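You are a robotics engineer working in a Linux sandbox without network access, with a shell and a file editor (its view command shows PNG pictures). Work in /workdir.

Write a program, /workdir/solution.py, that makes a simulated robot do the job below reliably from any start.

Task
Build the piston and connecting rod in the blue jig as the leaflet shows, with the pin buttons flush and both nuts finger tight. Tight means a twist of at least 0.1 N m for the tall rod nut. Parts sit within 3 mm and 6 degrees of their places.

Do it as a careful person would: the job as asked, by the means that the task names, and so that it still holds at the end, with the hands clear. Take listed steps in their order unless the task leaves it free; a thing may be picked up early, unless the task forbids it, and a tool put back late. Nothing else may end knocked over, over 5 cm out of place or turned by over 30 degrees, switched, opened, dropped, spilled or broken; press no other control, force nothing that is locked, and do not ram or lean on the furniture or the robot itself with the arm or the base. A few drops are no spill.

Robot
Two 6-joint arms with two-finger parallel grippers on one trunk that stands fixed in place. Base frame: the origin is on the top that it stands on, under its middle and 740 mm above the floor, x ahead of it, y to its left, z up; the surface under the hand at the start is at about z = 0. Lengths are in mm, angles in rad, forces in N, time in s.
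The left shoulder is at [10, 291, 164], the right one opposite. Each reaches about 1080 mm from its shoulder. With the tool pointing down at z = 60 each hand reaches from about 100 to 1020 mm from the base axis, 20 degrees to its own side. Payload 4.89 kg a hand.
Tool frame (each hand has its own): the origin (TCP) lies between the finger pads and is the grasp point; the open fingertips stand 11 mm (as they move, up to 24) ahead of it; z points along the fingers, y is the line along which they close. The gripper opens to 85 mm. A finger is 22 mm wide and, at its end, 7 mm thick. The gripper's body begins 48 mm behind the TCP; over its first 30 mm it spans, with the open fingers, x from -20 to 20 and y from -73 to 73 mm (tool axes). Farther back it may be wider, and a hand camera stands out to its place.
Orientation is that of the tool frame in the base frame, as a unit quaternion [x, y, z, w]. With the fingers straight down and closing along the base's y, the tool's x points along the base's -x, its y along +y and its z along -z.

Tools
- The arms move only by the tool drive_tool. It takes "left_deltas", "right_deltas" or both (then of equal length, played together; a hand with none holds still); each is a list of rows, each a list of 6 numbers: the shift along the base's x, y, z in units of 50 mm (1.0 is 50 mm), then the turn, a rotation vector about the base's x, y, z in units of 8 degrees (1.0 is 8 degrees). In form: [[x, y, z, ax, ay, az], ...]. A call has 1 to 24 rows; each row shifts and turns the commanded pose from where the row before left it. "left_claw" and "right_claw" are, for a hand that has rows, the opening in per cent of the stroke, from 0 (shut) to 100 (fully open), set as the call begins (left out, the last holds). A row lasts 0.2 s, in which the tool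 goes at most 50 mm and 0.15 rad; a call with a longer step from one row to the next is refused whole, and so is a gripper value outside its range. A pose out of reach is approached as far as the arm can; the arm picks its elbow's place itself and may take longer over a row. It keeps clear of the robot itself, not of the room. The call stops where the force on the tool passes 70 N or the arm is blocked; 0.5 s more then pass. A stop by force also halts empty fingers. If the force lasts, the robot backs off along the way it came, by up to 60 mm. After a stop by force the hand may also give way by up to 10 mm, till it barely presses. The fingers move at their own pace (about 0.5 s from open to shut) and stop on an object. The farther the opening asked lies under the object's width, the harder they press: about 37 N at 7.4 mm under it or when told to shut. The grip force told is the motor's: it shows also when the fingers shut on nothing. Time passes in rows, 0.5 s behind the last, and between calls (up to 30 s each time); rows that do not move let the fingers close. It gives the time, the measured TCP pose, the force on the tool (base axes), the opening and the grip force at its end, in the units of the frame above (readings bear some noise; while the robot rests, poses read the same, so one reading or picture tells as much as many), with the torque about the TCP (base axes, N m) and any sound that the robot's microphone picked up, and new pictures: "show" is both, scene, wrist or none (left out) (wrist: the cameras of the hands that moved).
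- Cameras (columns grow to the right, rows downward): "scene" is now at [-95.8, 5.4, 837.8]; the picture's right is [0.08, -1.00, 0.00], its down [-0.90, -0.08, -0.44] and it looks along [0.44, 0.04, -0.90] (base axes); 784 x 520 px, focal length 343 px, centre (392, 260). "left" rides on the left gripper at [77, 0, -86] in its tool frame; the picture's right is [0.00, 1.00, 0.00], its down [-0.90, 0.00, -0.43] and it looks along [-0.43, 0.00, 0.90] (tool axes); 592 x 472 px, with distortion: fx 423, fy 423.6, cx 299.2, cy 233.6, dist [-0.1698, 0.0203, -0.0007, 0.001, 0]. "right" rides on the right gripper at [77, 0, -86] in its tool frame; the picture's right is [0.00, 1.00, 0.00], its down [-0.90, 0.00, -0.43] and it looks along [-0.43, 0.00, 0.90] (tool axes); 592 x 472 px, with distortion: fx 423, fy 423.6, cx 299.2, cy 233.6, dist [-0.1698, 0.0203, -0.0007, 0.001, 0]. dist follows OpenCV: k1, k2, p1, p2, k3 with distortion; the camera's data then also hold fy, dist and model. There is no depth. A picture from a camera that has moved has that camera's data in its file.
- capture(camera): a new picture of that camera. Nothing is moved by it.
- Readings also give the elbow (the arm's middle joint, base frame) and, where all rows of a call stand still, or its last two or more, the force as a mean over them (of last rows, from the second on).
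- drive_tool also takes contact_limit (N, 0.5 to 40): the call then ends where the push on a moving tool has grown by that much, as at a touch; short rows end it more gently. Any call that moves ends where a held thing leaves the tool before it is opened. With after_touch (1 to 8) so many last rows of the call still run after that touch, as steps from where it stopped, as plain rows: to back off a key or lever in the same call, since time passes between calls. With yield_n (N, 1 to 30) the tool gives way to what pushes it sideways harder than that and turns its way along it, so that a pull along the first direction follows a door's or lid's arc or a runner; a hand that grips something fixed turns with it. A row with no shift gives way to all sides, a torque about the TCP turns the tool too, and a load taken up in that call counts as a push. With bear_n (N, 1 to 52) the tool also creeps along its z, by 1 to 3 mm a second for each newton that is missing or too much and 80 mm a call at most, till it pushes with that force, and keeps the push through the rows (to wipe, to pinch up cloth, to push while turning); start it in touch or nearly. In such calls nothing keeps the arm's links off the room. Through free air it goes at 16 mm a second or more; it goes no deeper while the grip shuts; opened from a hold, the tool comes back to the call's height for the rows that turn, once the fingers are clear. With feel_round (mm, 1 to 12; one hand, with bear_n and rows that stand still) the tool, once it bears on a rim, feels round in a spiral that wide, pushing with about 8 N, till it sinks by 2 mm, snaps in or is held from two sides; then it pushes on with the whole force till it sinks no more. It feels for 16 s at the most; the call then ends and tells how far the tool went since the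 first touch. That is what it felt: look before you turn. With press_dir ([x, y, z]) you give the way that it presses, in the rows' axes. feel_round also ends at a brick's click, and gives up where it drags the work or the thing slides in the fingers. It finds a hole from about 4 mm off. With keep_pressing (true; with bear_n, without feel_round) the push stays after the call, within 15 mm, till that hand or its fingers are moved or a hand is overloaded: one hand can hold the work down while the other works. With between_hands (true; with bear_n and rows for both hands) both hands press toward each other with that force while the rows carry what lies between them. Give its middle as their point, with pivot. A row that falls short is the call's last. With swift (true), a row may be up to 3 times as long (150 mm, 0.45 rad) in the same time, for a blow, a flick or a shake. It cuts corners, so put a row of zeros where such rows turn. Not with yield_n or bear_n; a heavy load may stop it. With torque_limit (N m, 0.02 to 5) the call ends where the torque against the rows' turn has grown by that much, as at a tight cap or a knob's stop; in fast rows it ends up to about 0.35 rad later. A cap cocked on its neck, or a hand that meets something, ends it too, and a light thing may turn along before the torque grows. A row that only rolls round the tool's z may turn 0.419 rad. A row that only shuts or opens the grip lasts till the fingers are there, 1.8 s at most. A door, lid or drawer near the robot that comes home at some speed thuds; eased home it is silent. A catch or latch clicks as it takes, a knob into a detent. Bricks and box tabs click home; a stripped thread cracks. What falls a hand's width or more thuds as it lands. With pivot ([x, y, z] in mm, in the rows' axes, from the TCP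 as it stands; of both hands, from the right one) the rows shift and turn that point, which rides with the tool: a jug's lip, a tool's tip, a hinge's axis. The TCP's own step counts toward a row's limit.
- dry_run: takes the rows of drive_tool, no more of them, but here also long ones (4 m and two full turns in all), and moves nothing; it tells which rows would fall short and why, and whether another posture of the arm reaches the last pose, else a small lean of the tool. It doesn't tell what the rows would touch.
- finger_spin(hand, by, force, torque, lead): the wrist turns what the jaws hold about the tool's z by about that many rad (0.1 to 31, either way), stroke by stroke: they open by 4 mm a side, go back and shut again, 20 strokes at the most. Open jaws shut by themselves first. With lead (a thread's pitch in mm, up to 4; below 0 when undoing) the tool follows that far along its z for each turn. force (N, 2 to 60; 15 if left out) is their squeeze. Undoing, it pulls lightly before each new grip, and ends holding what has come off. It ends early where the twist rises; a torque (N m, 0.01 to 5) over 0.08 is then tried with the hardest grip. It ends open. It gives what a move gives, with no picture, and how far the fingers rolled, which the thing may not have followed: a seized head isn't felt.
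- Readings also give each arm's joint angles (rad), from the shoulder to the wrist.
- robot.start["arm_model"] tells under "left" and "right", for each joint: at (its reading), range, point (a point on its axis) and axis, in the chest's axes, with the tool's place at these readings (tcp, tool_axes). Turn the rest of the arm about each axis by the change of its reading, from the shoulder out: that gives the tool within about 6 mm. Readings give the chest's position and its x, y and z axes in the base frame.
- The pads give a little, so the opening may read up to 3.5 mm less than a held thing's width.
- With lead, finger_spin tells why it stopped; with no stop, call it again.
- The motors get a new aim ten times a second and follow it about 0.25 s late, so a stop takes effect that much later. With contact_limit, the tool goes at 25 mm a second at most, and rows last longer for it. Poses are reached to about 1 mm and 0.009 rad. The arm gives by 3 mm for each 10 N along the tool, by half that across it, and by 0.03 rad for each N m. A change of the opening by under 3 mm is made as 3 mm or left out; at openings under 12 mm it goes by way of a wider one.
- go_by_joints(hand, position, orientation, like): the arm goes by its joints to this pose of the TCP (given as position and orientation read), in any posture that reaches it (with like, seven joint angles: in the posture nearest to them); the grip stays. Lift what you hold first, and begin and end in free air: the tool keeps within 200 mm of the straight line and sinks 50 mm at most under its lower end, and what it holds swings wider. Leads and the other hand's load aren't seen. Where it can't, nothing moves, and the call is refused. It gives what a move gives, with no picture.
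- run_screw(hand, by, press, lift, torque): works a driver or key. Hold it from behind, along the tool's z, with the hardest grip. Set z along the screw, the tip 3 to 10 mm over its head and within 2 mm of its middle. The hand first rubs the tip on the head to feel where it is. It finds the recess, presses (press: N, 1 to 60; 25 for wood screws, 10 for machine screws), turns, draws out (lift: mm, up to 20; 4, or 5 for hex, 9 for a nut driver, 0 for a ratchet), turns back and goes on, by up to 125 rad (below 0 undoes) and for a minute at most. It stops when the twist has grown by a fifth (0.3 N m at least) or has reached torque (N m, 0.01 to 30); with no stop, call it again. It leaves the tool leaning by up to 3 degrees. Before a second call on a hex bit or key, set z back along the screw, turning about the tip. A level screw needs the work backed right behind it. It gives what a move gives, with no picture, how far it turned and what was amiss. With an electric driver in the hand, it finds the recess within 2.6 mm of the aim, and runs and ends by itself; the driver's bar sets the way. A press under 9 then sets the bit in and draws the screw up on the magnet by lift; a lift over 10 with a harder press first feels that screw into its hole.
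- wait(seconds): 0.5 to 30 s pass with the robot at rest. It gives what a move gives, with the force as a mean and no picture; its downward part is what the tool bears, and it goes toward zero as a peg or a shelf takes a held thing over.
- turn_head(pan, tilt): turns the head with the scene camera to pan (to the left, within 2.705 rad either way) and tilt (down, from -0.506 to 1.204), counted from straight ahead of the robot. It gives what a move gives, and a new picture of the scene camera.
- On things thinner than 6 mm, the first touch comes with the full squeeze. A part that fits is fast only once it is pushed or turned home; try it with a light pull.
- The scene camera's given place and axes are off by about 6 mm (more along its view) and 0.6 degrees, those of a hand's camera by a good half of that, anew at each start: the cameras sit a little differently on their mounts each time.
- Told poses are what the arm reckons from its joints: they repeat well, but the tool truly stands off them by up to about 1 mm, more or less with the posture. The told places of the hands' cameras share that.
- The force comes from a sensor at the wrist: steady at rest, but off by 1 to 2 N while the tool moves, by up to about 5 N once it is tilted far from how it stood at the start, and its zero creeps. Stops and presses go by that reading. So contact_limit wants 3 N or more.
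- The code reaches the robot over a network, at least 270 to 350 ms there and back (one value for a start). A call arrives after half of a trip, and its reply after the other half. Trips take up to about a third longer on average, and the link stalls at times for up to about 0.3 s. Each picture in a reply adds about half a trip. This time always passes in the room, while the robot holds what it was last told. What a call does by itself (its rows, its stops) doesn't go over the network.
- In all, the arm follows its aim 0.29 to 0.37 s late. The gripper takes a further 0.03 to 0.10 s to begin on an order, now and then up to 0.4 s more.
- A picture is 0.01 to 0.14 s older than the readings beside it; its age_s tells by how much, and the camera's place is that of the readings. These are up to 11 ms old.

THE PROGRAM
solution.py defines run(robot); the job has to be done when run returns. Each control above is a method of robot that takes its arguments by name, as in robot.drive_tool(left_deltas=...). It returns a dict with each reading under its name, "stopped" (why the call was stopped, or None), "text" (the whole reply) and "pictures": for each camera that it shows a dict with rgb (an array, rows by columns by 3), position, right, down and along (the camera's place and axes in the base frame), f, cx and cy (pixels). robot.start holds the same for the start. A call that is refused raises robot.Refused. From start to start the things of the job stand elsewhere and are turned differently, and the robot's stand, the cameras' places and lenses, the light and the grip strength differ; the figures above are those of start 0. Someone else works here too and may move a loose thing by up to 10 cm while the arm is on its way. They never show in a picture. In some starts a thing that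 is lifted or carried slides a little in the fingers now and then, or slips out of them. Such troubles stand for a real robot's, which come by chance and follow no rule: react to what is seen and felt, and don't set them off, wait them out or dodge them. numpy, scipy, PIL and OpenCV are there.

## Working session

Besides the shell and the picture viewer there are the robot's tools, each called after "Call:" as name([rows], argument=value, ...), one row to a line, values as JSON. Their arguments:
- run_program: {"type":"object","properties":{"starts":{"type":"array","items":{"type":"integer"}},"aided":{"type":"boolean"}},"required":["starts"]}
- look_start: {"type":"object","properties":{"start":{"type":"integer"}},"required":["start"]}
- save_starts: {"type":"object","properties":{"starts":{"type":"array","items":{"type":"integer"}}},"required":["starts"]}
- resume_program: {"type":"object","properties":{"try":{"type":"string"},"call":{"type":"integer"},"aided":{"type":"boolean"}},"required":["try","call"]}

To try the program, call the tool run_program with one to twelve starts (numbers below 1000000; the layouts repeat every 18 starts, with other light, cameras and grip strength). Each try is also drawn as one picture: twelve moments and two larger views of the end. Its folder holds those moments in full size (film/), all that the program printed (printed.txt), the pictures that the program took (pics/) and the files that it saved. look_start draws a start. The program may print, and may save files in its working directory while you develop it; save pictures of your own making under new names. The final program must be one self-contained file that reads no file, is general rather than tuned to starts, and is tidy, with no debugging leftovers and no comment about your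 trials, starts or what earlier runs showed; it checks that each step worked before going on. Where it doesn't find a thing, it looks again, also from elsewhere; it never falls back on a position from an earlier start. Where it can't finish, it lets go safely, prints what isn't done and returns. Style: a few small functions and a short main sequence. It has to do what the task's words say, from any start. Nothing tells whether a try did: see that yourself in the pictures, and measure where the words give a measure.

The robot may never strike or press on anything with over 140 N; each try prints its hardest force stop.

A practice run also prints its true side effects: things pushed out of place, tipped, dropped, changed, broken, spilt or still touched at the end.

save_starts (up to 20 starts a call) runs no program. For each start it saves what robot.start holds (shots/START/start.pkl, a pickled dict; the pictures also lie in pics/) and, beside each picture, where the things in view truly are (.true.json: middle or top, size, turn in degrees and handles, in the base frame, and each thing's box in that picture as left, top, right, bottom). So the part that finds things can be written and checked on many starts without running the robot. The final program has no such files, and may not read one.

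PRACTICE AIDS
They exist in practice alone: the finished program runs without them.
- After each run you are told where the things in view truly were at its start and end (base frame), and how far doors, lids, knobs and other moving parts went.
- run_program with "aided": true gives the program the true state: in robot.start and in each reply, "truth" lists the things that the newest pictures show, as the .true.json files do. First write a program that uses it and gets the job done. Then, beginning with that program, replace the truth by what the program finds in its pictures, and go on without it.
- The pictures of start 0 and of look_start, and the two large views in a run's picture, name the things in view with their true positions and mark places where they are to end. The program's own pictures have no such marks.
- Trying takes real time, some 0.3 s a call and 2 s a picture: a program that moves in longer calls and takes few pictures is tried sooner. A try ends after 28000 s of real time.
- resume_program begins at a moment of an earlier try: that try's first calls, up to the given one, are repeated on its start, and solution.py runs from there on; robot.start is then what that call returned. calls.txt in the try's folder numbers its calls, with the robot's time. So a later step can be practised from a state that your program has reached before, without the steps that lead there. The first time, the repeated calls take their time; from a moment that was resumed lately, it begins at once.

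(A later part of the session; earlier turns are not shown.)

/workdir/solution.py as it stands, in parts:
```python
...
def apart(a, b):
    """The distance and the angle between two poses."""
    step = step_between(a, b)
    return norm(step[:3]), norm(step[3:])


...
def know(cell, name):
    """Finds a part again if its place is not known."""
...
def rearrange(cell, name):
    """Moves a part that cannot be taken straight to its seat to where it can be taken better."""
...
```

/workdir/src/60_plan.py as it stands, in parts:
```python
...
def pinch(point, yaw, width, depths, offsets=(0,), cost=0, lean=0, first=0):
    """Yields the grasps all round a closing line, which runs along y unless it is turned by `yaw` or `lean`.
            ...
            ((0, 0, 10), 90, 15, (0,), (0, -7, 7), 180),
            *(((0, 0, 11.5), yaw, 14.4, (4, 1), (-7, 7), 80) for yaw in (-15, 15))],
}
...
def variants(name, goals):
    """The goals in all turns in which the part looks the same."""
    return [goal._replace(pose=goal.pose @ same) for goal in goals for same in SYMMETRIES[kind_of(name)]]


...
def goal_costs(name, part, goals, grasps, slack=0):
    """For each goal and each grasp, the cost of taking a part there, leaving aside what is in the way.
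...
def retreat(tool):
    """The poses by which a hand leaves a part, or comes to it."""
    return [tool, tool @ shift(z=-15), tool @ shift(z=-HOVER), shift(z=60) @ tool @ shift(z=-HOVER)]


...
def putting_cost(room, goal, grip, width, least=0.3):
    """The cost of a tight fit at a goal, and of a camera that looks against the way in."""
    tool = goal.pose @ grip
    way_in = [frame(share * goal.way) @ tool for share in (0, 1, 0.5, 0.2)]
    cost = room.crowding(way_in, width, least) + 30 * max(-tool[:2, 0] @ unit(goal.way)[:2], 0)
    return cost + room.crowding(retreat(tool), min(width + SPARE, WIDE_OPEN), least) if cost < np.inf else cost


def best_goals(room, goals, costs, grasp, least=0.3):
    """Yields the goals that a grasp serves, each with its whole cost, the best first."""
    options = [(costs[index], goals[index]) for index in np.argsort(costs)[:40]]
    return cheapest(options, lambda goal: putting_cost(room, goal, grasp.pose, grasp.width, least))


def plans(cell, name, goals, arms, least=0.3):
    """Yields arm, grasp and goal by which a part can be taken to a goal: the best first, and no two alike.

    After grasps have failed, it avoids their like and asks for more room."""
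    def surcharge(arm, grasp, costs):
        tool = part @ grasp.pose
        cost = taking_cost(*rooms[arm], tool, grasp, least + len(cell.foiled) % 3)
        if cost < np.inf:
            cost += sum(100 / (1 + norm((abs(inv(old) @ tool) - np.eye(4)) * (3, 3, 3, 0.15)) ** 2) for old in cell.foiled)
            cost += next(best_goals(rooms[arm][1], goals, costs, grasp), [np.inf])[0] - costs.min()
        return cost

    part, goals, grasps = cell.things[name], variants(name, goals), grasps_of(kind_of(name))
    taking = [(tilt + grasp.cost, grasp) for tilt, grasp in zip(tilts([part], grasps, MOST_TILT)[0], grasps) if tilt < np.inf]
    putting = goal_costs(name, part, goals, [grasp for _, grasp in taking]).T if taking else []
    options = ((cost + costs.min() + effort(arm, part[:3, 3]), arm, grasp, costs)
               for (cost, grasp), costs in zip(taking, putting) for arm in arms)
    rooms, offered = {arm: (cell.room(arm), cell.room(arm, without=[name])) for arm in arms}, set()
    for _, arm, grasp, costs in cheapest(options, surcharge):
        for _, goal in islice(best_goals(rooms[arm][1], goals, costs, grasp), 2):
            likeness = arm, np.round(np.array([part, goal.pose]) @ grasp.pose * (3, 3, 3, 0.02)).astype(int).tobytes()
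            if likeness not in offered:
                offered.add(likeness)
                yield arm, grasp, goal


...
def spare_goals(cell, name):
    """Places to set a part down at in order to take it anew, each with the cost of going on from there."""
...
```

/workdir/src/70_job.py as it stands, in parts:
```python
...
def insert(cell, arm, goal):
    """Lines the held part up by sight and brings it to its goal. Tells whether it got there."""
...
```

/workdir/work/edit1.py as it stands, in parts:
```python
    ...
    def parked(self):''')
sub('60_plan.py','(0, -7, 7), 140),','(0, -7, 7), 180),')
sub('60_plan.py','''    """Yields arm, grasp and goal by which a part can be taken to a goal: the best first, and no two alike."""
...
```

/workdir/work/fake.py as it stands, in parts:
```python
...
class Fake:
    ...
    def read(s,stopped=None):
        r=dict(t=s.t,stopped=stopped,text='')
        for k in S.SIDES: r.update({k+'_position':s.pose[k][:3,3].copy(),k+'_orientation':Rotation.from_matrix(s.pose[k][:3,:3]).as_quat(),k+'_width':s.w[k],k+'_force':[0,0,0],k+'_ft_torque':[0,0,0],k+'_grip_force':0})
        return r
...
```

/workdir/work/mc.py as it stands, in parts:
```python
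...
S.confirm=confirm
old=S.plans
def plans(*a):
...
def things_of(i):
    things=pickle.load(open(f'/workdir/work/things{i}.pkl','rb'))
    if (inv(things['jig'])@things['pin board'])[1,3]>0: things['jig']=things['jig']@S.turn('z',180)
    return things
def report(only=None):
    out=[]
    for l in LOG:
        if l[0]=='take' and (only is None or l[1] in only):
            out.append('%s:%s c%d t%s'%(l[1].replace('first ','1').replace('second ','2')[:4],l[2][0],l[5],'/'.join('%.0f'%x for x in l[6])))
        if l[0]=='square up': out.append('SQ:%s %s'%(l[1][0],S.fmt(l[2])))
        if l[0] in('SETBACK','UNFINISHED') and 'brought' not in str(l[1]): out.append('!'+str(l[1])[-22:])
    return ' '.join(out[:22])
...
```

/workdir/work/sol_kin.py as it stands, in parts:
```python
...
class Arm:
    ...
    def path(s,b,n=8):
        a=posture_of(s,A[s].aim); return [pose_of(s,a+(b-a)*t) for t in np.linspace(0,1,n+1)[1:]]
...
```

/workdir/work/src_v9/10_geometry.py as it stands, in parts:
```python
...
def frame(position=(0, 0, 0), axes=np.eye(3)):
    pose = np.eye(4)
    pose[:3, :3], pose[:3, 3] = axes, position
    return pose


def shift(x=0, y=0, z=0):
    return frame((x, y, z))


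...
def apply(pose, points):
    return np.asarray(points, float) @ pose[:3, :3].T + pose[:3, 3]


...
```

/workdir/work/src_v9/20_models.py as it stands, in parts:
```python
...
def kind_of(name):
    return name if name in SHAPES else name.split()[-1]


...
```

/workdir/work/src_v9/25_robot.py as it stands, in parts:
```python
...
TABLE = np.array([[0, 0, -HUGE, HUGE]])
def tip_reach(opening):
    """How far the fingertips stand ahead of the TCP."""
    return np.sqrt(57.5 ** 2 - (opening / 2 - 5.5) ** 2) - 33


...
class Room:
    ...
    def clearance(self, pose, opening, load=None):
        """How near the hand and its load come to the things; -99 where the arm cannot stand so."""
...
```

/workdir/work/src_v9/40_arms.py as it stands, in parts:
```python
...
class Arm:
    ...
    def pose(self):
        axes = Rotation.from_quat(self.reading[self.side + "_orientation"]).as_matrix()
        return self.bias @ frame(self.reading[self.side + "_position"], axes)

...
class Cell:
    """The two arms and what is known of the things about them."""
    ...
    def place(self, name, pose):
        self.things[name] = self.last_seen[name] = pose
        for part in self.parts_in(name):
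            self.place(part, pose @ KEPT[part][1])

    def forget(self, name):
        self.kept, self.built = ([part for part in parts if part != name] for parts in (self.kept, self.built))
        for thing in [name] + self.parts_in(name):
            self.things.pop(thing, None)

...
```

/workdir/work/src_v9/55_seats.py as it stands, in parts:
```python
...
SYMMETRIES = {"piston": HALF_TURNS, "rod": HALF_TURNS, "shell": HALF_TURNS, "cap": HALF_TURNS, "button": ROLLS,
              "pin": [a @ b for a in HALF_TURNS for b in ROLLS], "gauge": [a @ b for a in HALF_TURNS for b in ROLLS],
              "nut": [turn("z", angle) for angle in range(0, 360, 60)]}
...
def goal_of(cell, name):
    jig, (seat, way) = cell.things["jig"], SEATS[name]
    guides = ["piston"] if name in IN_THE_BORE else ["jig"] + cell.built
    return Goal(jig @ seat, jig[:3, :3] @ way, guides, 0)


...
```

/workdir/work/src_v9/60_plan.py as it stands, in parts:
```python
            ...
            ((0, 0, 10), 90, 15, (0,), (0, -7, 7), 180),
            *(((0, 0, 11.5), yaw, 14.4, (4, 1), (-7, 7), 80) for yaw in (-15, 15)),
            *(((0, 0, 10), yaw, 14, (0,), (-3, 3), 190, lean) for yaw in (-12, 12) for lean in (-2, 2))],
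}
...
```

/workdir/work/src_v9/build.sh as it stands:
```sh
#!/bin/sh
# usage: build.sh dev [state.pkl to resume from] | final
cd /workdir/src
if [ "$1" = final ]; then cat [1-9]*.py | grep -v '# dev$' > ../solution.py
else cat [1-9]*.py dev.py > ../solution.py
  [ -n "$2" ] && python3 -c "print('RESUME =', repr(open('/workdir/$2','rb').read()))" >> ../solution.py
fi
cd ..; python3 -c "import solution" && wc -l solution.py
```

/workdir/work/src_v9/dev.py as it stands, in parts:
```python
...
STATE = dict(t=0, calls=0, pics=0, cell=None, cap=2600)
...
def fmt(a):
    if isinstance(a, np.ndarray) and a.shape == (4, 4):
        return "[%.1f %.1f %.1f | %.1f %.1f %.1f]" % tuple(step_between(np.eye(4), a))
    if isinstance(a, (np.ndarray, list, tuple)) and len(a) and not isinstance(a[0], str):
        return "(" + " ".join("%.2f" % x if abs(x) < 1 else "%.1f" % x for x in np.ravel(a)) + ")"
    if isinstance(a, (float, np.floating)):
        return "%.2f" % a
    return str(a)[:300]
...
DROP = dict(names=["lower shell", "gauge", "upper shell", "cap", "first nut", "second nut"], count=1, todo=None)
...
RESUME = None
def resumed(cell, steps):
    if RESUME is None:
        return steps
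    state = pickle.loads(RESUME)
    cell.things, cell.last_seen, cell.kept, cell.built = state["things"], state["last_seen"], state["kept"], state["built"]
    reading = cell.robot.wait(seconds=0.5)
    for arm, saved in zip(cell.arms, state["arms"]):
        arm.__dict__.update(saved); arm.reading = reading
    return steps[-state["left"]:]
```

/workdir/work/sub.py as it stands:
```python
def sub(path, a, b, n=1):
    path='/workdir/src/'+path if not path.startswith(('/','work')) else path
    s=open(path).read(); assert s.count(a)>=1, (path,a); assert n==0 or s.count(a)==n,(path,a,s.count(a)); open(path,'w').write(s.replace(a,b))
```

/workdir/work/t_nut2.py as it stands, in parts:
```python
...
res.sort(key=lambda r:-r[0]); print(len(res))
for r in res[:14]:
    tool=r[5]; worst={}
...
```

```bash
cd /workdir && cat > work/t_nut5.py <<'E'
import sys; sys.argv=['x','none']+sys.argv[1:]
exec(open('/workdir/work/mc.py').read().split("if __name__")[0])
name='second nut'
cell=S.Cell(Fake()); things=things_of(1)
for n,p in things.items(): cell.place(n,p)
for n in S.SEATS:
    if n==name: break
    cell.forget(n); cell.place(n,S.goal_of(cell,n).pose@S.shift(y={'pin':21,'button':6}.get(S.kind_of(n),0))); cell.built.append(n)
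S.TABLE[0,2]-=20
arm=cell.arms[0]
res=[]
parts=[things[name], S.frame((102.4,-11.0,8.6),Rotation.from_rotvec(np.radians([74.8,-75.6,-65.7])).as_matrix())]
room=cell.room(arm,without=[name])
for yaw,lean,first,off in S.product((-15,-12,-9,-6,6,9,12,15),(-8,-5,-2,2,5,8),(0,3.75,7.5,11.25),(-7,-5,-3,3,5,7)):
    best=[]
    for part in parts:
        b=(-99,0)
        for g in S.pinch((0,0,10),yaw,14,(0,),(off,),0,lean,first):
            if g.opening>22: continue
            for same in S.SYMMETRIES['nut']:
                tool=part@same@g.pose
                if tool[2,2]<-0.88 and tool[1,2]<-0.2 and tool[0,0]>0.5 and -0.3<tool[0,2]<0.05:
                    c=min(room.clearance(p,21) for p in S.retreat(tool))
                    low=min(S.apply(tool,[(x,y,S.tip_reach(21)) for x in (-11,11) for y in (-18,18)])[:,2])
                    b=max(b,(c,low,*tool[:3,2].round(2),tool[0,3].round(1)))
        best.append(b)
    res.append((min(b[0] for b in best),yaw,lean,first,off,best))
for r in sorted(res,key=lambda r:-r[0])[:25]: print('%.1f'%r[0],r[1:5],[S.fmt(b) for b in r[5]])
E
export OMP_NUM_THREADS=1 OPENBLAS_NUM_THREADS=1; timeout 550 python3 work/t_nut5.py
```

```text
3.9 (-6, -8, 0, -7) ['(3.9 -0.74 -0.18 -0.41 -0.89 90.1)', '(4.1 -0.77 -0.14 -0.42 -0.89 89.0)']
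3.9 (-6, 8, 0, 7) ['(3.9 -0.74 -0.18 -0.41 -0.89 90.1)', '(4.1 -0.77 -0.14 -0.42 -0.89 89.0)']
3.8 (-6, -5, 0, -5) ['(3.8 -0.84 -0.18 -0.40 -0.90 92.0)', '(4.3 -0.87 -0.14 -0.41 -0.90 90.9)']
3.8 (-6, 5, 0, 5) ['(3.8 -0.84 -0.18 -0.40 -0.90 92.0)', '(4.3 -0.87 -0.14 -0.41 -0.90 90.9)']
3.3 (-6, -2, 0, -3) ['(3.3 -0.83 -0.18 -0.38 -0.91 94.0)', '(4.1 -0.86 -0.14 -0.40 -0.91 92.9)']
3.3 (-6, 2, 0, 3) ['(3.3 -0.83 -0.18 -0.38 -0.91 94.0)', '(4.1 -0.86 -0.14 -0.40 -0.91 92.9)']
2.8 (-9, -8, 0, -7) ['(2.8 0.12 -0.17 -0.36 -0.92 89.9)', '(3.5 0.09 -0.13 -0.38 -0.92 88.9)']
2.8 (-9, 8, 0, 7) ['(2.8 0.12 -0.17 -0.36 -0.92 89.9)', '(3.5 0.09 -0.13 -0.38 -0.92 88.9)']
2.4 (-6, -5, 0, -7) ['(2.4 -0.57 -0.18 -0.40 -0.90 90.1)', '(2.6 -0.60 -0.14 -0.41 -0.90 88.9)']
2.4 (-6, 5, 0, 7) ['(2.4 -0.57 -0.18 -0.40 -0.90 90.1)', '(2.6 -0.60 -0.14 -0.41 -0.90 88.9)']
2.3 (-6, -2, 0, -5) ['(2.3 -0.61 -0.18 -0.38 -0.91 92.0)', '(2.6 -0.63 -0.14 -0.40 -0.91 90.9)']
2.3 (-6, 2, 0, 5) ['(2.3 -0.61 -0.18 -0.38 -0.91 92.0)', '(2.6 -0.63 -0.14 -0.40 -0.91 90.9)']
2.2 (-9, -5, 0, -5) ['(2.2 0.02 -0.17 -0.35 -0.92 91.8)', '(3.6 -0.01 -0.13 -0.37 -0.92 90.8)']
2.2 (-9, 5, 0, 5) ['(2.2 0.02 -0.17 -0.35 -0.92 91.8)', '(3.6 -0.01 -0.13 -0.37 -0.92 90.8)']
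2.0 (-6, -8, 3.75, -3) ['(3.4 -0.89 -0.11 -0.41 -0.90 92.4)', '(2.0 -0.92 -0.07 -0.42 -0.90 91.3)']
2.0 (-6, 8, 11.25, 3) ['(3.4 -0.89 -0.11 -0.41 -0.90 92.4)', '(2.0 -0.92 -0.07 -0.42 -0.90 91.3)']
1.9 (-6, -8, 0, -5) ['(1.9 -1.1 -0.18 -0.41 -0.89 92.0)', '(2.1 -1.1 -0.14 -0.42 -0.89 90.9)']
1.9 (-6, 8, 0, 5) ['(1.9 -1.1 -0.18 -0.41 -0.89 92.0)', '(2.1 -1.1 -0.14 -0.42 -0.89 90.9)']
1.9 (-6, -5, 0, -3) ['(1.9 -1.1 -0.18 -0.40 -0.90 94.0)', '(3.1 -1.1 -0.14 -0.41 -0.90 92.9)']
1.9 (-6, 5, 0, 3) ['(1.9 -1.1 -0.18 -0.40 -0.90 94.0)', '(3.1 -1.1 -0.14 -0.41 -0.90 92.9)']
1.9 (-9, -5, 0, -7) ['(1.9 0.29 -0.17 -0.35 -0.92 89.9)', '(2.6 0.26 -0.13 -0.37 -0.92 88.9)']
1.9 (-9, 5, 0, 7) ['(1.9 0.29 -0.17 -0.35 -0.92 89.9)', '(2.6 0.26 -0.13 -0.37 -0.92 88.9)']
1.8 (-6, -2, 3.75, 7) ['(1.8 -0.34 -0.24 -0.35 -0.91 91.7)', '(2.8 -0.36 -0.20 -0.37 -0.91 90.6)']
1.8 (-6, 2, 11.25, -7) ['(1.8 -0.34 -0.24 -0.35 -0.91 91.7)', '(2.8 -0.36 -0.20 -0.37 -0.91 90.6)']
1.7 (-9, 2, 0, 5) ['(1.7 0.24 -0.17 -0.34 -0.93 91.8)', '(2.6 0.21 -0.13 -0.35 -0.93 90.8)']
```

```bash
cd /workdir && python3 - <<'E'
import sys; sys.path.insert(0,'work')
from sub import sub
sub('60_plan.py','''            *(((0, 0, 11.5), yaw, 14.4, (4, 1), (-7, 7), 80) for yaw in (-15, 15))],''','''            *(((0, 0, 11.5), yaw, 14.4, (4, 1), (-7, 7), 80) for yaw in (-15, 15)),
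            *(((0, 0, 14), yaw, 13, (0.3,), (0,), 190, lean) for yaw in (-8, 8) for lean in (-4, 4))],''')
E
src/build.sh dev; export OMP_NUM_THREADS=1 OPENBLAS_NUM_THREADS=1; (timeout 500 python3 work/mc.py late 1 7 > work/a.txt 2>&1 &) ; timeout 500 python3 work/t_nut2.py 1 second_nut | head -12; timeout 300 python3 work/t_nut1.py 1 second_nut | cut -c1-260; sleep 200; cat work/a.txt
```

```text
2275 solution.py
[[-1.0000e-01 -1.4000e-01 -9.8000e-01  1.0246e+02]
 [-9.9000e-01  1.0000e-02  1.0000e-01 -1.2780e+01]
 [ 0.0000e+00  9.9000e-01 -1.4000e-01  8.6200e+00]
 [ 0.0000e+00  0.0000e+00  0.0000e+00  1.0000e+00]] [ 94.87809421 -11.98718719   7.54649252]
560
-0.7 left tilt 22 200.0 20 z [-0.17 -0.33 -0.93] x [-0.96  0.26  0.08] (-0.71 -0.54 0.43 8.0 -0.71) {'second nut': (0, 1.1), 'stand': (3, -0.7)}
-0.7 right tilt 22 200.0 20 z [-0.17 -0.33 -0.93] x [-0.96  0.26  0.08] (-0.71 -0.54 0.43 8.0 -0.71) {'second nut': (0, 1.1), 'stand': (3, -0.7)}
-0.7 left tilt 22 200.0 20 z [-0.17 -0.33 -0.93] x [ 0.96 -0.26 -0.08] (-0.71 -0.54 0.43 8.0 -0.71) {'second nut': (0, 1.1), 'stand': (3, -0.7)}
-0.7 right tilt 22 200.0 20 z [-0.17 -0.33 -0.93] x [ 0.96 -0.26 -0.08] (-0.71 -0.54 0.43 8.0 -0.71) {'second nut': (0, 1.1), 'stand': (3, -0.7)}
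-1.5 left tilt 24 200.0 20 z [-0.17 -0.36 -0.92] x [ 0.98 -0.14 -0.13] (-1.5 2.3 2.3 6.4 -0.34) {'jig': (3, 3.0), 'second nut': (0, 1.1)}
-1.5 right tilt 24 200.0 20 z [-0.17 -0.36 -0.92] x [ 0.98 -0.14 -0.13] (-1.5 2.3 2.3 6.4 -0.34) {'jig': (3, 3.0), 'second nut': (0, 1.1)}
-1.5 left tilt 22 190.0 27 z [-0.17 -0.33 -0.93] x [-0.96  0.26  0.08] (-1.5 -1.1 -0.02 8.0 -0.71) {'stand': (3, -0.7)}
{'jig': '[176.0 -29.0 0.0 | 0.0 0.0 -0.0]', 'leaflet': '[-190.3 14.0 1.3 | -0.0 0.0 179.6]', 'rack': '[18.3 -157.6 0.0 | -0.0 -0.0 176.6]', 'pin board': '[176.3 -330.8 -0.8 | 0.0 -0.0 -15.2]', 'second nut': '[102.5 -12.8 8.6 | 71.9 -79.9 -69.4]'}
spare 24.550304809
```

```bash
cd /workdir && pkill -f mc.py; sed -i 's/yaw, 13, (0.3,), (0,), 190, lean) for yaw in (-8, 8) for lean in (-4, 4))/yaw, 13, (-0.4,), (0,), 190, lean) for yaw in (-7, 7) for lean in (-4, 4))/' src/60_plan.py; src/build.sh dev; export OMP_NUM_THREADS=1 OPENBLAS_NUM_THREADS=1; (timeout 500 python3 work/mc.py late 7 > work/a.txt 2>&1 &) ; timeout 500 python3 work/t_nut2.py 1 second_nut | head -12 | tail -7; timeout 300 python3 work/t_nut1.py 1 second_nut | cut -c1-260; sleep 100; cat work/a.txt
```

```text
2275 solution.py
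-0.4 left tilt 23 200.0 20 z [-0.17 -0.35 -0.92] x [-0.96  0.27  0.08] (-0.38 -0.26 0.76 8.0 -0.38) {'second nut': (0, 1.1), 'stand': (3, -0.4)}
-0.4 right tilt 23 200.0 20 z [-0.17 -0.35 -0.92] x [-0.96  0.27  0.08] (-0.38 -0.26 0.76 8.0 -0.38) {'second nut': (0, 1.1), 'stand': (3, -0.4)}
-0.4 left tilt 23 200.0 20 z [-0.17 -0.35 -0.92] x [ 0.96 -0.27 -0.08] (-0.38 -0.26 0.76 8.0 -0.38) {'second nut': (0, 1.1), 'stand': (3, -0.4)}
-0.4 right tilt 23 200.0 20 z [-0.17 -0.35 -0.92] x [ 0.96 -0.27 -0.08] (-0.38 -0.26 0.76 8.0 -0.38) {'second nut': (0, 1.1), 'stand': (3, -0.4)}
-1.1 left tilt 25 200.0 20 z [-0.17 -0.38 -0.91] x [ 0.98 -0.14 -0.13] (-1.1 2.8 3.7 4.1 0.09) {'jig': (3, 2.9), 'second nut': (0, 1.1)}
-1.1 right tilt 25 200.0 20 z [-0.17 -0.38 -0.91] x [ 0.98 -0.14 -0.13] (-1.1 2.8 3.7 4.1 0.09) {'jig': (3, 2.9), 'second nut': (0, 1.1)}
-1.2 left tilt 23 190.0 27 z [-0.17 -0.35 -0.92] x [-0.96  0.27  0.08] (-1.2 -1.0 -0.05 8.0 -0.38) {'stand': (3, -0.4)}
{'jig': '[176.0 -29.0 0.0 | 0.0 0.0 -0.0]', 'leaflet': '[-190.3 14.0 1.3 | -0.0 0.0 179.6]', 'rack': '[18.3 -157.6 0.0 | -0.0 -0.0 176.6]', 'pin board': '[176.3 -330.8 -0.8 | 0.0 -0.0 -15.2]', 'second nut': '[102.5 -12.8 8.6 | 71.9 -79.9 -69.4]'}
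spare 21.024562263
Traceback (most recent call last):
  File "/workdir/work/mc.py", line 85, in <module>
    for st in ((S.fit_nut,'first nut'),(S.fit_buttons,),(S.fit_nut,'second nut'),(S.square_up,),(S.fit_buttons,)): S.persist(cell,*st)
                                                                                                                   ~~~~~~~~~^^^^^^^^^^
  File "/workdir/solution.py", line 2144, in persist
    if step(cell, *parts):
       ~~~~^^^^^^^^^^^^^^
  File "/workdir/solution.py", line 2131, in fit_nut
    if install(cell, name) and tighten(cell, name):
       ~~~~~~~^^^^^^^^^^^^
  File "/workdir/solution.py", line 1893, in install
    return is_seated(cell, name) or seat(cell, *bring(cell, name))
                                                ~~~~~^^^^^^^^^^^^
  File "/workdir/solution.py", line 1877, in bring
    rearrange(cell, name)
    ~~~~~~~~~^^^^^^^^^^^^
  File "/workdir/solution.py", line 1855, in rearrange
    if least < 0 and name not in cell.kept and slide_out(cell, name):
                                               ~~~~~~~~~^^^^^^^^^^^^
  File "/workdir/solution.py", line 1835, in slide_out
    confirm(cell, name, cell.look(arm))
    ~~~~~~~^^^^^^^^^^^^^^^^^^^^^^^^^^^^
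  File "/workdir/work/mc.py", line 13, in confirm
    def confirm(cell,name,view): cell.robot.next_width=S._w
                                                       ^^^^
AttributeError: module 'solution' has no attribute '_w'
```

```bash
cd /workdir && python3 - <<'E'
import sys; sys.path.insert(0,'work')
from sub import sub
sub('60_plan.py','''            *(((0, 0, 14), yaw, 13, (-0.4,), (0,), 190, lean) for yaw in (-7, 7) for lean in (-4, 4))],''','''            *(((0, 0, 13), yaw, 13, (-0.4,), (0,), 190) for yaw in (-7, 7))],''')
sub('60_plan.py','''cost += next(best_goals(rooms[arm][1], goals, costs, grasp), [np.inf])[0] - costs.min()''','''cost += next(best_goals(rooms[arm][1], goals, costs, grasp, least), [np.inf])[0] - costs.min()''')
E
sed -i 's/^old=S.plans/S._w=0; old=S.plans/' work/mc.py
src/build.sh dev; export OMP_NUM_THREADS=1 OPENBLAS_NUM_THREADS=1; (timeout 500 python3 work/mc.py late 7 > work/a.txt 2>&1 &) ; timeout 500 python3 work/t_nut2.py 1 second_nut | head -12 | tail -7; timeout 300 python3 work/t_nut1.py 1 second_nut | cut -c1-260; sleep 100; cat work/a.txt
```

```text
2275 solution.py
-0.6 left tilt 24 200.0 20 z [-0.17 -0.36 -0.92] x [-0.97  0.2   0.1 ] (-0.56 3.1 3.5 4.2 0.64) {'second nut': (0, 1.8), 'stand': (3, 2.6)}
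-0.6 left tilt 24 200.0 20 z [-0.17 -0.36 -0.92] x [ 0.97 -0.2  -0.1 ] (-0.56 3.1 3.5 4.2 0.64) {'second nut': (0, 1.8), 'stand': (3, 2.6)}
-0.6 right tilt 24 200.0 20 z [-0.17 -0.36 -0.92] x [-0.97  0.2   0.1 ] (-0.56 3.1 3.5 4.2 0.64) {'second nut': (0, 1.8), 'stand': (3, 2.6)}
-0.6 right tilt 24 200.0 20 z [-0.17 -0.36 -0.92] x [ 0.97 -0.2  -0.1 ] (-0.56 3.1 3.5 4.2 0.64) {'second nut': (0, 1.8), 'stand': (3, 2.6)}
-1.6 left tilt 24 190.0 27 z [-0.17 -0.36 -0.92] x [-0.97  0.2   0.1 ] (-1.6 2.4 3.5 4.3 0.64) {'stand': (3, 2.6)}
-1.6 left tilt 24 190.0 27 z [-0.17 -0.36 -0.92] x [ 0.97 -0.2  -0.1 ] (-1.6 2.4 3.5 4.3 0.64) {'stand': (3, 2.6)}
-1.6 right tilt 24 190.0 27 z [-0.17 -0.36 -0.92] x [-0.97  0.2   0.1 ] (-1.6 2.4 3.5 4.3 0.64) {'stand': (3, 2.6)}
{'jig': '[176.0 -29.0 0.0 | 0.0 0.0 -0.0]', 'leaflet': '[-190.3 14.0 1.3 | -0.0 0.0 179.6]', 'rack': '[18.3 -157.6 0.0 | -0.0 -0.0 176.6]', 'pin board': '[176.3 -330.8 -0.8 | 0.0 -0.0 -15.2]', 'second nut': '[102.5 -12.8 8.6 | 71.9 -79.9 -69.4]'}
spare 22.493724602
```

```bash
cd /workdir && cat work/a.txt; cat > work/t_dbg.py <<'E'
import sys; sys.argv=['x','none','1','second_nut']
exec(open('/workdir/work/t_nut2.py').read().split("for r in res[:14]")[0].replace("sys.argv=['x','none']+sys.argv[1:]",""))
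r=res[0]; g=[g for g in grasps if np.allclose(part@g.pose,r[5]) and g.opening==20][0]
goals=S.variants(name,S.spare_goals(cell,name)); costs=S.goal_costs(name,part,goals,[g])[:,0]
print(np.sort(costs)[:60].round())
room=cell.room(cell.arms[0],without=[name])
for k in np.argsort(costs)[:40:4]:
    tool=goals[k].pose@g.pose
    print(round(costs[k]),S.fmt(goals[k].pose),tool[:3,2].round(2),[round(room.clearance(p,w),1) for w in (13,21) for p in S.retreat(tool)],S.putting_cost(room,goals[k],g.pose,13,-1.5))
E
export OMP_NUM_THREADS=1 OPENBLAS_NUM_THREADS=1; timeout 500 python3 work/t_dbg.py | cut -c1-330; cat work/a.txt; grep -n "RESTS" -A12 src/35_search.py | head -50
```

```text
[[-1.0000e-01 -1.4000e-01 -9.8000e-01  1.0246e+02]
 [-9.9000e-01  1.0000e-02  1.0000e-01 -1.2780e+01]
 [ 0.0000e+00  9.9000e-01 -1.4000e-01  8.6200e+00]
 [ 0.0000e+00  0.0000e+00  0.0000e+00  1.0000e+00]] [ 94.87809421 -11.98718719   7.54649252]
528
[361. 362. 363. 364. 364. 365. 366. 367. 367. 368. 369. 370. 371. 372.
 373. 373. 373. 374. 374. 374. 375. 375. 376. 376. 376. 376. 376. 377.
 377. 377. 377. 377. 378. 378. 378. 379. 379. 379. 379. 379. 379. 380.
 380. 380. 380. 380. 381. 381. 381. 381. 381. 381. 381. 382. 382. 382.
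 382. 382. 383. 383.]
361 [337.5 10.0 8.6 | 75.1 -75.1 -65.3] [-0.13 -0.38 -0.92] [np.float64(0.6), np.float64(14.4), np.float64(37.3), np.float64(86.9), np.float64(-0.7), np.float64(13.0), np.float64(35.9), np.float64(86.4)] 139.33495955456257
364 [333.8 16.5 8.6 | 95.5 -25.6 -22.2] [ 0.26 -0.3  -0.92] [np.float64(-4.2), np.float64(-5.0), np.float64(1.2), np.float64(14.1), np.float64(-4.2), np.float64(-5.0), np.float64(1.2), np.float64(14.1)] inf
367 [326.2 16.5 8.6 | 95.5 25.6 22.2] [ 0.39  0.07 -0.92] [np.float64(0.6), np.float64(0.4), np.float64(-3.9), np.float64(5.6), np.float64(-0.7), np.float64(0.4), np.float64(-3.9), np.float64(5.6)] inf
371 [337.5 -90.0 8.6 | 75.1 -75.1 -65.3] [-0.13 -0.38 -0.92] [np.float64(0.6), np.float64(9.5), np.float64(15.4), np.float64(36.7), np.float64(-0.7), np.float64(9.5), np.float64(15.4), np.float64(36.7)] 139.33287492800272
373 [333.8 -96.5 8.6 | 31.8 -118.7 -103.2] [-0.39 -0.07 -0.92] [np.float64(0.6), np.float64(14.4), np.float64(37.3), np.float64(94.4), np.float64(-0.7), np.float64(13.0), np.float64(35.9), np.float64(92.2)] 139.32935118805582
375 [330.0 -97.5 8.6 | 0.0 135.8 118.1] [-0.38  0.13 -0.92] [np.float64(0.6), np.float64(14.4), np.float64(37.3), np.float64(96.0), np.float64(-0.7), np.float64(13.0), np.float64(35.9), np.float64(95.9)] 139.32909305389975
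376 [413.8 76.5 8.6 | 95.5 -25.6 -22.2] [ 0.26 -0.3  -0.92] [np.float64(0.6), np.float64(14.4), np.float64(37.3), np.float64(96.0), np.float64(-0.7), np.float64(13.0), np.float64(35.9), np.float64(95.9)] 139.3129699072006
377 [410.0 62.5 8.6 | 0.0 135.8 118.1] [-0.38  0.13 -0.92] [np.float64(0.6), np.float64(14.4), np.float64(37.3), np.float64(96.0), np.float64(-0.7), np.float64(13.0), np.float64(35.9), np.float64(95.9)] 139.30596001478614
378 [323.5 -93.8 8.6 | 56.6 98.0 85.2] [-0.07  0.39 -0.92] [np.float64(0.6), np.float64(14.4), np.float64(37.3), np.float64(89.9), np.float64(-0.7), np.float64(13.0), np.float64(35.9), np.float64(87.2)] 139.33191507621888
379 [406.2 76.5 8.6 | 95.5 25.6 22.2] [ 0.39  0.07 -0.92] [np.float64(0.6), np.float64(14.4), np.float64(37.3), np.float64(90.2), np.float64(-0.7), np.float64(13.0), np.float64(35.9), np.float64(90.2)] 139.31600876801906
7 cpu 148 1nut:l c96 t0/0 2nut:r c7 t0/0 SQ:r [271.5 -19.3 155.0 | 180.0 -0.1 0.0]
9:RESTS = {
10-    "jig": [(UPRIGHT, 180)], "rack": [(UPRIGHT, 180)],
11-    "pin board": [(UPRIGHT, 360)], "bearing board": [(UPRIGHT, 360)],
12-    "piston": [(UPRIGHT, 180), (OVERTURNED, 1), (ON_END, 360), (turn("y", 90), 360)],
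13-    "rod": [(turn("x", 89), 360)],
14-    "pin": [(UPRIGHT, 180), (ON_END, 1)],
15-    "button": [(ON_END, 1), (LYING_BUTTON, 360)],
16-    "shell": [(UPRIGHT, 180), (OVERTURNED, 180), (ON_END, 360)],
17-    "gauge": [(UPRIGHT, 180), (ON_END, 1)],
18-    "cap": [(UPRIGHT, 180), (OVERTURNED, 180), (ON_END, 360)],
19-    "nut": [(UPRIGHT, 60), (OVERTURNED, 1), (turn("x", 98), 360)],
20-}
21-FLAT, LEANING, LEVEL = (5, 5, 1, 0.01, 0.01, 8), (5, 5, 4, 8, 8, 8), np.eye(3)[:2]
--
173:    guesses = likely_poses(shape, RESTS[kind_of(name)], (0, 11) if loose else (0,), views, ground, corners)
174-    found = [tried(*guess) for guess in guesses] + [tried(pose, 0, False) for pose in haunts]
175-    for _, pose, *rest in sorted(found, key=lambda entry: -entry[0])[:2]:
176-        pivot = level_pivot(shape, pose)
177-        found += [tried(pose @ pivot @ turn("z", yaw) @ inv(pivot), *rest) for yaw in (-10, 0, 10, 90, 180, 270)]
178-    quality, pose = max(found, key=lambda entry: entry[0], default=(0, np.eye(4)))[:2]
179-    return pose, quality
180-
181-
182-def tumbled(shape, place, views, cover):
183-    """The best fit of a shape about a place, in any attitude: what has fallen may lean on something."""
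184-    pivot = frame(middle(shape))
185-    found = [(frame(place, axes) @ inv(pivot), 0) for axes in Rotation.create_group("I").as_matrix()]
```

```bash
cd /workdir && python3 - <<'E'
import sys; sys.path.insert(0,'work')
from sub import sub
sub('60_plan.py','''islice(best_goals(rooms[arm][1], goals, costs, grasp), 2):''','''islice(best_goals(rooms[arm][1], goals, costs, grasp, least), 2):''')
E
sed -i "s/        if l\[0\]=='square up'/        if l[0]=='slide out': out.append('SLIDE:%s %s'%(l[2][0],S.fmt(l[6])))\n        if l[0]=='square up'/" work/mc.py
src/build.sh dev; export OMP_NUM_THREADS=1 OPENBLAS_NUM_THREADS=1; (timeout 400 python3 work/mc.py late 1 > work/a.txt 2>&1 &) ;  timeout 300 python3 work/t_nut1.py 1 second_nut | cut -c1-260; cat src/50_find.py; cat src/build.sh
```

```text
2275 solution.py
{'jig': '[176.0 -29.0 0.0 | 0.0 0.0 -0.0]', 'leaflet': '[-190.3 14.0 1.3 | -0.0 0.0 179.6]', 'rack': '[18.3 -157.6 0.0 | -0.0 -0.0 176.6]', 'pin board': '[176.3 -330.8 -0.8 | 0.0 -0.0 -15.2]', 'second nut': '[102.5 -12.8 8.6 | 71.9 -79.9 -69.4]'}
spare 21.648688846
-1.5 right cost 200.0 open 20 [93.9 -2.4 29.6 | -15.7 -168.0 33.1] clr (-0.56 3.1 3.5 4.2) then (-0.56 0.53 79.7 24.4 -0.56) [True, True] 27
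-1.5 right cost 200.0 open 20 [93.9 -2.4 29.6 | -15.7 -168.0 33.1] clr (-0.56 3.1 3.5 4.2) then (-0.56 0.53 79.7 24.4 -0.56) [True, True] 28
-1.5 right cost 200.0 open 20 [93.9 -2.4 29.6 | 156.8 -14.6 -11.3] clr (-0.56 3.1 3.5 4.2) then (-0.56 0.53 79.7 24.4 -0.56) [True, True] 28
-1.5 right cost 200.0 open 20 [93.9 -2.4 29.6 | 156.8 -14.6 -11.3] clr (-0.56 3.1 3.5 4.2) then (-0.56 0.53 79.7 24.4 -0.56) [True, True] 29
-1.5 left cost 200.0 open 20 [93.9 -2.4 29.6 | -15.7 -168.0 33.1] clr (-0.56 3.1 3.5 4.2) then (-0.56 0.53 79.7 24.4 -0.56) [True, True] 29
-1.5 left cost 200.0 open 20 [93.9 -2.4 29.6 | -15.7 -168.0 33.1] clr (-0.56 3.1 3.5 4.2) then (-0.56 0.53 79.7 24.4 -0.56) [True, True] 29
-1.5 left cost 200.0 open 20 [93.9 -2.4 29.6 | 156.8 -14.6 -11.3] clr (-0.56 3.1 3.5 4.2) then (-0.56 0.53 79.7 24.4 -0.56) [True, True] 30
-1.5 left cost 200.0 open 20 [93.9 -2.4 29.6 | 156.8 -14.6 -11.3] clr (-0.56 3.1 3.5 4.2) then (-0.56 0.53 79.7 24.4 -0.56) [True, True] 30


# ---------------------------------------------------------------- getting to know the bench

INNER_STOPS, OUTER_STOPS = (np.array([(390, y, 0), (110, y, 0), (110, -y, 0), (390, -y, 0)], float) for y in (110, 330))
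CERTAIN, SURE, FAINT, LIKELY = 0.55, 0.4, 0.28, 0.22


def around(place, span):
    return np.clip(place[:2] + np.array([[-span], [span]]), *BENCH)


def tour(cell, stops, arms=None):
    return [view for stop in stops for view in look_at(cell, stop, 430, arms=arms)]


def searches(cell, name):
    """Where to look for a thing next, and which part of the bench to search then: near its last place, then all."""
    if name in cell.last_seen:
        place = np.r_[np.clip(cell.last_seen[name][:2, 3], *BENCH), 0]
        yield [place], around(place, 140)
        yield [place + step for step in ((90, 90, 0), (-90, 90, 0), (-90, -90, 0), (90, -90, 0))], around(place, 260)
    yield np.r_[OUTER_STOPS[:2], INNER_STOPS, OUTER_STOPS[2:]], BENCH
    yield [np.array([x, y, 0.0]) for x, y in ((560, -330), (250, -220), (-120, -150), (-120, 150), (250, 220), (560, 330))], BENCH


def look_closely(cell, name, pose, views, haunts):
    """Locates a thing anew about a pose, in close views, which it adds to the others."""
    shape = cell.shape(name)
    place, distance = apply(pose, middle(shape)), 200 + np.ptp(shape.triangles, axis=(0, 1)).max()
    close = [view for yaw in (-60, 60) for view in look_at(cell, place, distance, yaw, 20)]
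    views += close
    haunts = [haunt for haunt in haunts if apart(haunt, pose)[0] < 25]
    pose, quality = locate(name, shape, close, cell.solid(), around(place, 20), haunts)
    note("closely", name, pose, quality)  # dev
    if name in FIXTURES:
        return pose, quality
    doubt = 0
    if quality < CERTAIN and len(close) > 1:
        other, merit = tumbled(shape, apply(pose, middle(shape)) if quality > LIKELY else place, close, cell.solid())
        note("tumbled", other, merit)  # dev
        pose, doubt = (other, 0.08) if merit > quality + 0.12 else (pose, 0)
    right_colour = kind_of(name) != "button" or any(shows_brass(view, pose) for view in close)
    note("evidence", evidence(shape, pose, close, cell.solid()), right_colour)  # dev
    return pose, right_colour * evidence(shape, pose, close, cell.solid()) - doubt


def find(cell, name, views, haunts=()):
    """Finds a thing in the views or in new ones, which it adds to them. Unless it is certain, it looks closely."""
    shape = cell.shape(name)
    for stops, corners in chain([((), BENCH)] if views else [], searches(cell, name)):
        views += tour(cell, stops)
        refuted = []
        for _ in range(3):
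            pose, quality = locate(name, shape, views, cell.solid(), corners, haunts, refuted)
            note("locate", name, pose, quality)  # dev
            if quality < LIKELY:
                break
            if quality < CERTAIN or len(stops):
                refuted.append(apply(pose, middle(shape)))
                pose, quality = look_closely(cell, name, pose, views, haunts)
            if quality > (SURE if name in FIXTURES else FAINT):
                return cell.place(name, pose)
    raise Unfinished(f"the {name} was not found")


def set_up(cell, arm, views):
    """Finds how an arm's camera sits and how the arm errs, so that it sees the jig at its place on z = 0."""
    jig, new = cell.things["jig"], []
    for yaw, slant in ((-80, 30), (0, 10), (80, 30), (-150 * SIDES[arm.side], 20)):
        new += look_at(cell, jig[:3, 3] + (0, 0, 60), 360, yaw, slant, [arm])
    mount, seen = calibrate(new, jig) if len(new) > 1 else (None, None)
    if mount is None or abs(seen[2, 3]) > 3 or fit(SHAPES["jig"], seen, new, [0.01] * 6, reaches=(2,))[1] < SURE:
        raise Setback(f"the {arm.side} camera does not agree with the jig")
    if views:
        cell.place("jig", shift(z=-seen[2, 3]) @ seen)
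    arm.mount, arm.bias = mount, frame(cell.things["jig"][:3, 3] - seen[:3, 3])
    arm.aim = arm.bias @ arm.aim
    note("set up", arm.side, seen, arm.bias[:3, 3])  # dev
    for view in views + new:
        view.pose, view.field = arm.bias @ view.told @ mount, None
    return views + new


def find_jig(cell, arm):
    """Finds the jig roughly, with one arm. Gives the views."""
    views = []
    for stops in (INNER_STOPS, INNER_STOPS * (1, 0, 1) + (60, 0, 0)):
        views += tour(cell, stops * (1, SIDES[arm.side], 1), [arm])
        pose, quality = locate("jig", SHAPES["jig"], views, cell.solid(["leaflet"]))
        note("jig", pose, quality)  # dev
        if quality > LIKELY:
            cell.place("jig", pose)
            return views
    raise Unfinished("the jig was not found")


def leave_wall(cell):
    """Draws back a hand that stands beyond the leaflet, where the wall is."""
    limit = cell.things["leaflet"][0, 3] - 30
    for arm in cell.arms:
        high = raised(arm.aim, 350)
        if 0 < limit < high[0, 3]:
            arm.move([high, shift(limit - high[0, 3]) @ high])


def survey(cell):
    """Finds all things. The arm that is turned farther inward begins, as the rack may stand by a shoulder."""
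    first, second = sorted(cell.arms, key=lambda arm: posture_of(arm.side, arm.aim)[0])
    for arm in cell.arms:
        arm.aim, arm.bias, arm.mount = inv(arm.bias) @ arm.aim, np.eye(4), np.eye(4)
    cell.things.clear()
    cell.place("leaflet", locate_leaflet(View(cell.robot.start["pictures"]["scene"])))
    leave_wall(cell)
    park(cell, second)
    views = set_up(cell, first, find_jig(cell, first))
    second.busy = True
    find(cell, "rack", views)
    second.busy = False
    views += set_up(cell, second, [])
    views += tour(cell, OUTER_STOPS * (1, SIDES[second.side], 1))
    cell.place("leaflet", fit_resting(SHAPES["leaflet"], cell.things["leaflet"], views, Shape(), False, 20)[0])
    for name in ("bearing board", "pin board", "piston", "cap", "first nut", "second nut"):
        find(cell, name, views)
    jig = cell.things["jig"]
    if (inv(jig) @ cell.things["pin board"])[1, 3] > 0:
        cell.place("jig", jig @ turn("z", 180))
    return True
#!/bin/sh
# usage: build.sh dev [state.pkl to resume from] | final
cd /workdir/src
if [ "$1" = final ]; then cat [1-9]*.py | grep -v '# dev$' > ../solution.py
else cat [1-9]*.py dev.py > ../solution.py
  [ -n "$2" ] && python3 -c "print('RESUME =', repr(open('/workdir/$2','rb').read()))" >> ../solution.py
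fi
cd ..; python3 -c "import solution" && wc -l solution.py
```

```bash
cd /workdir && python3 - <<'E'
s=open('src/dev.py').read()
s=s.replace('''def resumed(cell, steps):
    if RESUME is None:
''','''TRIAL = None
def awkward(cell):
    for name in ("first nut", "second nut"):
        know(cell, name)
        if apart(cell.things[name], cell.things["jig"])[0] < 100:
            rearrange(cell, name)
            return False
    return True
def resumed(cell, steps):
    if TRIAL:
        DROP["names"] = []; STATE["cap"] = 700
        return steps[:1] + [("trial", TRIAL)]
    if RESUME is None:
''')
open('src/dev.py','w').write(s)
E
src/build.sh dev; echo "TRIAL = awkward" >> solution.py; cat work/a.txt
```

```text
2286 solution.py
```

Call:
run_program(starts=[91,97,109,115], aided=true)

```text
start 91: the program ran to its end; ended at 225 s after 96 calls; force stops 0; side effects: none; picture: runs/034_start91/film.png
truly, at the start (base frame, mm): new piston middle [286.0, -147.0, 24.0], turned 133.0 degrees; connecting rod middle [21.0, -158.0, 80.0], turned 87.0 degrees; gudgeon pin middle [205.0, -339.0, 38.0], turned 75.0 degrees; bearing shell middle [197.0, 229.0, 32.0], turned 61.0 degrees; crankpin gauge middle [168.0, 176.0, 44.0], turned 61.0 degrees; bearing shell middle [223.0, 277.0, 24.0], turned 61.0 degrees; rod cap middle [312.0, 190.0, 30.0], turned 161.0 degrees; tall rod nut middle [300.0, 3.0, 8.0], turned -30.0 degrees
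truly, at the end (base frame, mm): new piston middle [286.0, -147.0, 24.0], turned 133.0 degrees; connecting rod middle [21.0, -158.0, 80.0], turned 87.0 degrees; gudgeon pin middle [205.0, -339.0, 38.0], turned 75.0 degrees; pin button middle [151.0, -317.0, 38.0], turned -105.0 degrees; bearing shell middle [197.0, 229.0, 32.0], turned 61.0 degrees; crankpin gauge middle [168.0, 176.0, 44.0], turned 61.0 degrees; bearing shell middle [223.0, 277.0, 24.0], turned 61.0 degrees; rod cap middle [312.0, 190.0, 30.0], turned 161.0 degrees; tall rod nut middle [391.0, -29.0, 7.0], turned 85.0 degrees; tall rod nut middle [300.0, 3.0, 8.0], turned -30.0 degrees

start 97: the program ran to its end; ended at 395 s after 145 calls; force stops 0; side effects: none; picture: runs/034_start97/film.png
truly, at the start (base frame, mm): new piston middle [406.0, -26.0, 24.0], turned -57.0 degrees; connecting rod middle [360.0, 136.0, 80.0], turned -69.0 degrees; gudgeon pin middle [197.0, 313.0, 38.0], turned -64.0 degrees; bearing shell middle [416.0, -270.0, 32.0], turned -93.0 degrees; crankpin gauge middle [420.0, -210.0, 44.0], turned -93.0 degrees; bearing shell middle [413.0, -324.0, 24.0], turned -93.0 degrees; rod cap middle [334.0, -132.0, 24.0], turned -153.0 degrees; tall rod nut middle [165.0, -33.0, 8.0], turned -109.0 degrees; leaflet middle [623.0, 23.0, 133.0], turned -97.0 degrees; rod rack middle [360.0, 136.0, 51.0], turned -69.0 degrees
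truly, at the end (base frame, mm): new piston middle [406.0, -26.0, 24.0], turned -57.0 degrees; connecting rod middle [360.0, 136.0, 80.0], turned -69.0 degrees; bearing shell middle [416.0, -270.0, 32.0], turned -93.0 degrees; crankpin gauge middle [420.0, -210.0, 44.0], turned -93.0 degrees; bearing shell middle [413.0, -324.0, 24.0], turned -93.0 degrees; rod cap middle [334.0, -132.0, 24.0], turned -153.0 degrees; tall rod nut middle [191.0, -171.0, 8.0], turned 0.0 degrees; tall rod nut middle [165.0, -33.0, 8.0], turned -109.0 degrees

start 109: the program ran to its end; ended at 328 s after 120 calls; force stops 0; side effects: none; picture: runs/034_start109/film.png
truly, at the start (base frame, mm): new piston middle [286.0, -147.0, 24.0], turned 133.0 degrees; connecting rod middle [21.0, -158.0, 80.0], turned 87.0 degrees; gudgeon pin middle [205.0, -339.0, 38.0], turned 75.0 degrees; bearing shell middle [197.0, 229.0, 32.0], turned 61.0 degrees; crankpin gauge middle [168.0, 176.0, 44.0], turned 61.0 degrees; bearing shell middle [223.0, 277.0, 24.0], turned 61.0 degrees; rod cap middle [312.0, 190.0, 30.0], turned 161.0 degrees; tall rod nut middle [300.0, 3.0, 8.0], turned -30.0 degrees; bearing board middle [234.0, 203.0, 24.0], turned 61.0 degrees
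truly, at the end (base frame, mm): new piston middle [286.0, -147.0, 24.0], turned 133.0 degrees; connecting rod middle [21.0, -158.0, 80.0], turned 87.0 degrees; bearing shell middle [197.0, 229.0, 32.0], turned 61.0 degrees; crankpin gauge middle [168.0, 176.0, 44.0], turned 61.0 degrees; bearing shell middle [223.0, 277.0, 24.0], turned 61.0 degrees; rod cap middle [312.0, 190.0, 30.0], turned 161.0 degrees; tall rod nut middle [412.0, 49.0, 7.0], turned 86.0 degrees; tall rod nut middle [300.0, 3.0, 8.0], turned -30.0 degrees

start 115: the program ran to its end; ended at 287 s after 119 calls; force stops 0; side effects: none; picture: runs/034_start115/film.png
truly, at the start (base frame, mm): new piston middle [406.0, -26.0, 24.0], turned -57.0 degrees; connecting rod middle [360.0, 136.0, 80.0], turned -69.0 degrees; gudgeon pin middle [197.0, 313.0, 38.0], turned -64.0 degrees; pin button middle [321.0, -191.0, 38.0], turned 86.0 degrees; bearing shell middle [416.0, -270.0, 32.0], turned -93.0 degrees; crankpin gauge middle [420.0, -210.0, 44.0], turned -93.0 degrees; bearing shell middle [413.0, -324.0, 24.0], turned -93.0 degrees; rod cap middle [334.0, -132.0, 24.0], turned -153.0 degrees; tall rod nut middle [318.0, -48.0, 18.0], turned -35.0 degrees; leaflet middle [623.0, 23.0, 133.0], turned -97.0 degrees; rod rack middle [360.0, 136.0, 51.0], turned -69.0 degrees; bearing board middle [371.0, -262.0, 24.0], turned -93.0 degrees
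truly, at the end (base frame, mm): new piston middle [406.0, -26.0, 24.0], turned -57.0 degrees; connecting rod middle [360.0, 136.0, 80.0], turned -69.0 degrees; gudgeon pin middle [197.0, 313.0, 38.0], turned -64.0 degrees; pin button middle [252.0, 331.0, 38.0], turned 116.0 degrees; bearing shell middle [416.0, -270.0, 32.0], turned -93.0 degrees; crankpin gauge middle [420.0, -210.0, 44.0], turned -93.0 degrees; bearing shell middle [413.0, -324.0, 24.0], turned -93.0 degrees; rod cap middle [334.0, -132.0, 24.0], turned -153.0 degrees; tall rod nut middle [212.0, 170.0, 8.0], turned -16.0 degrees
```

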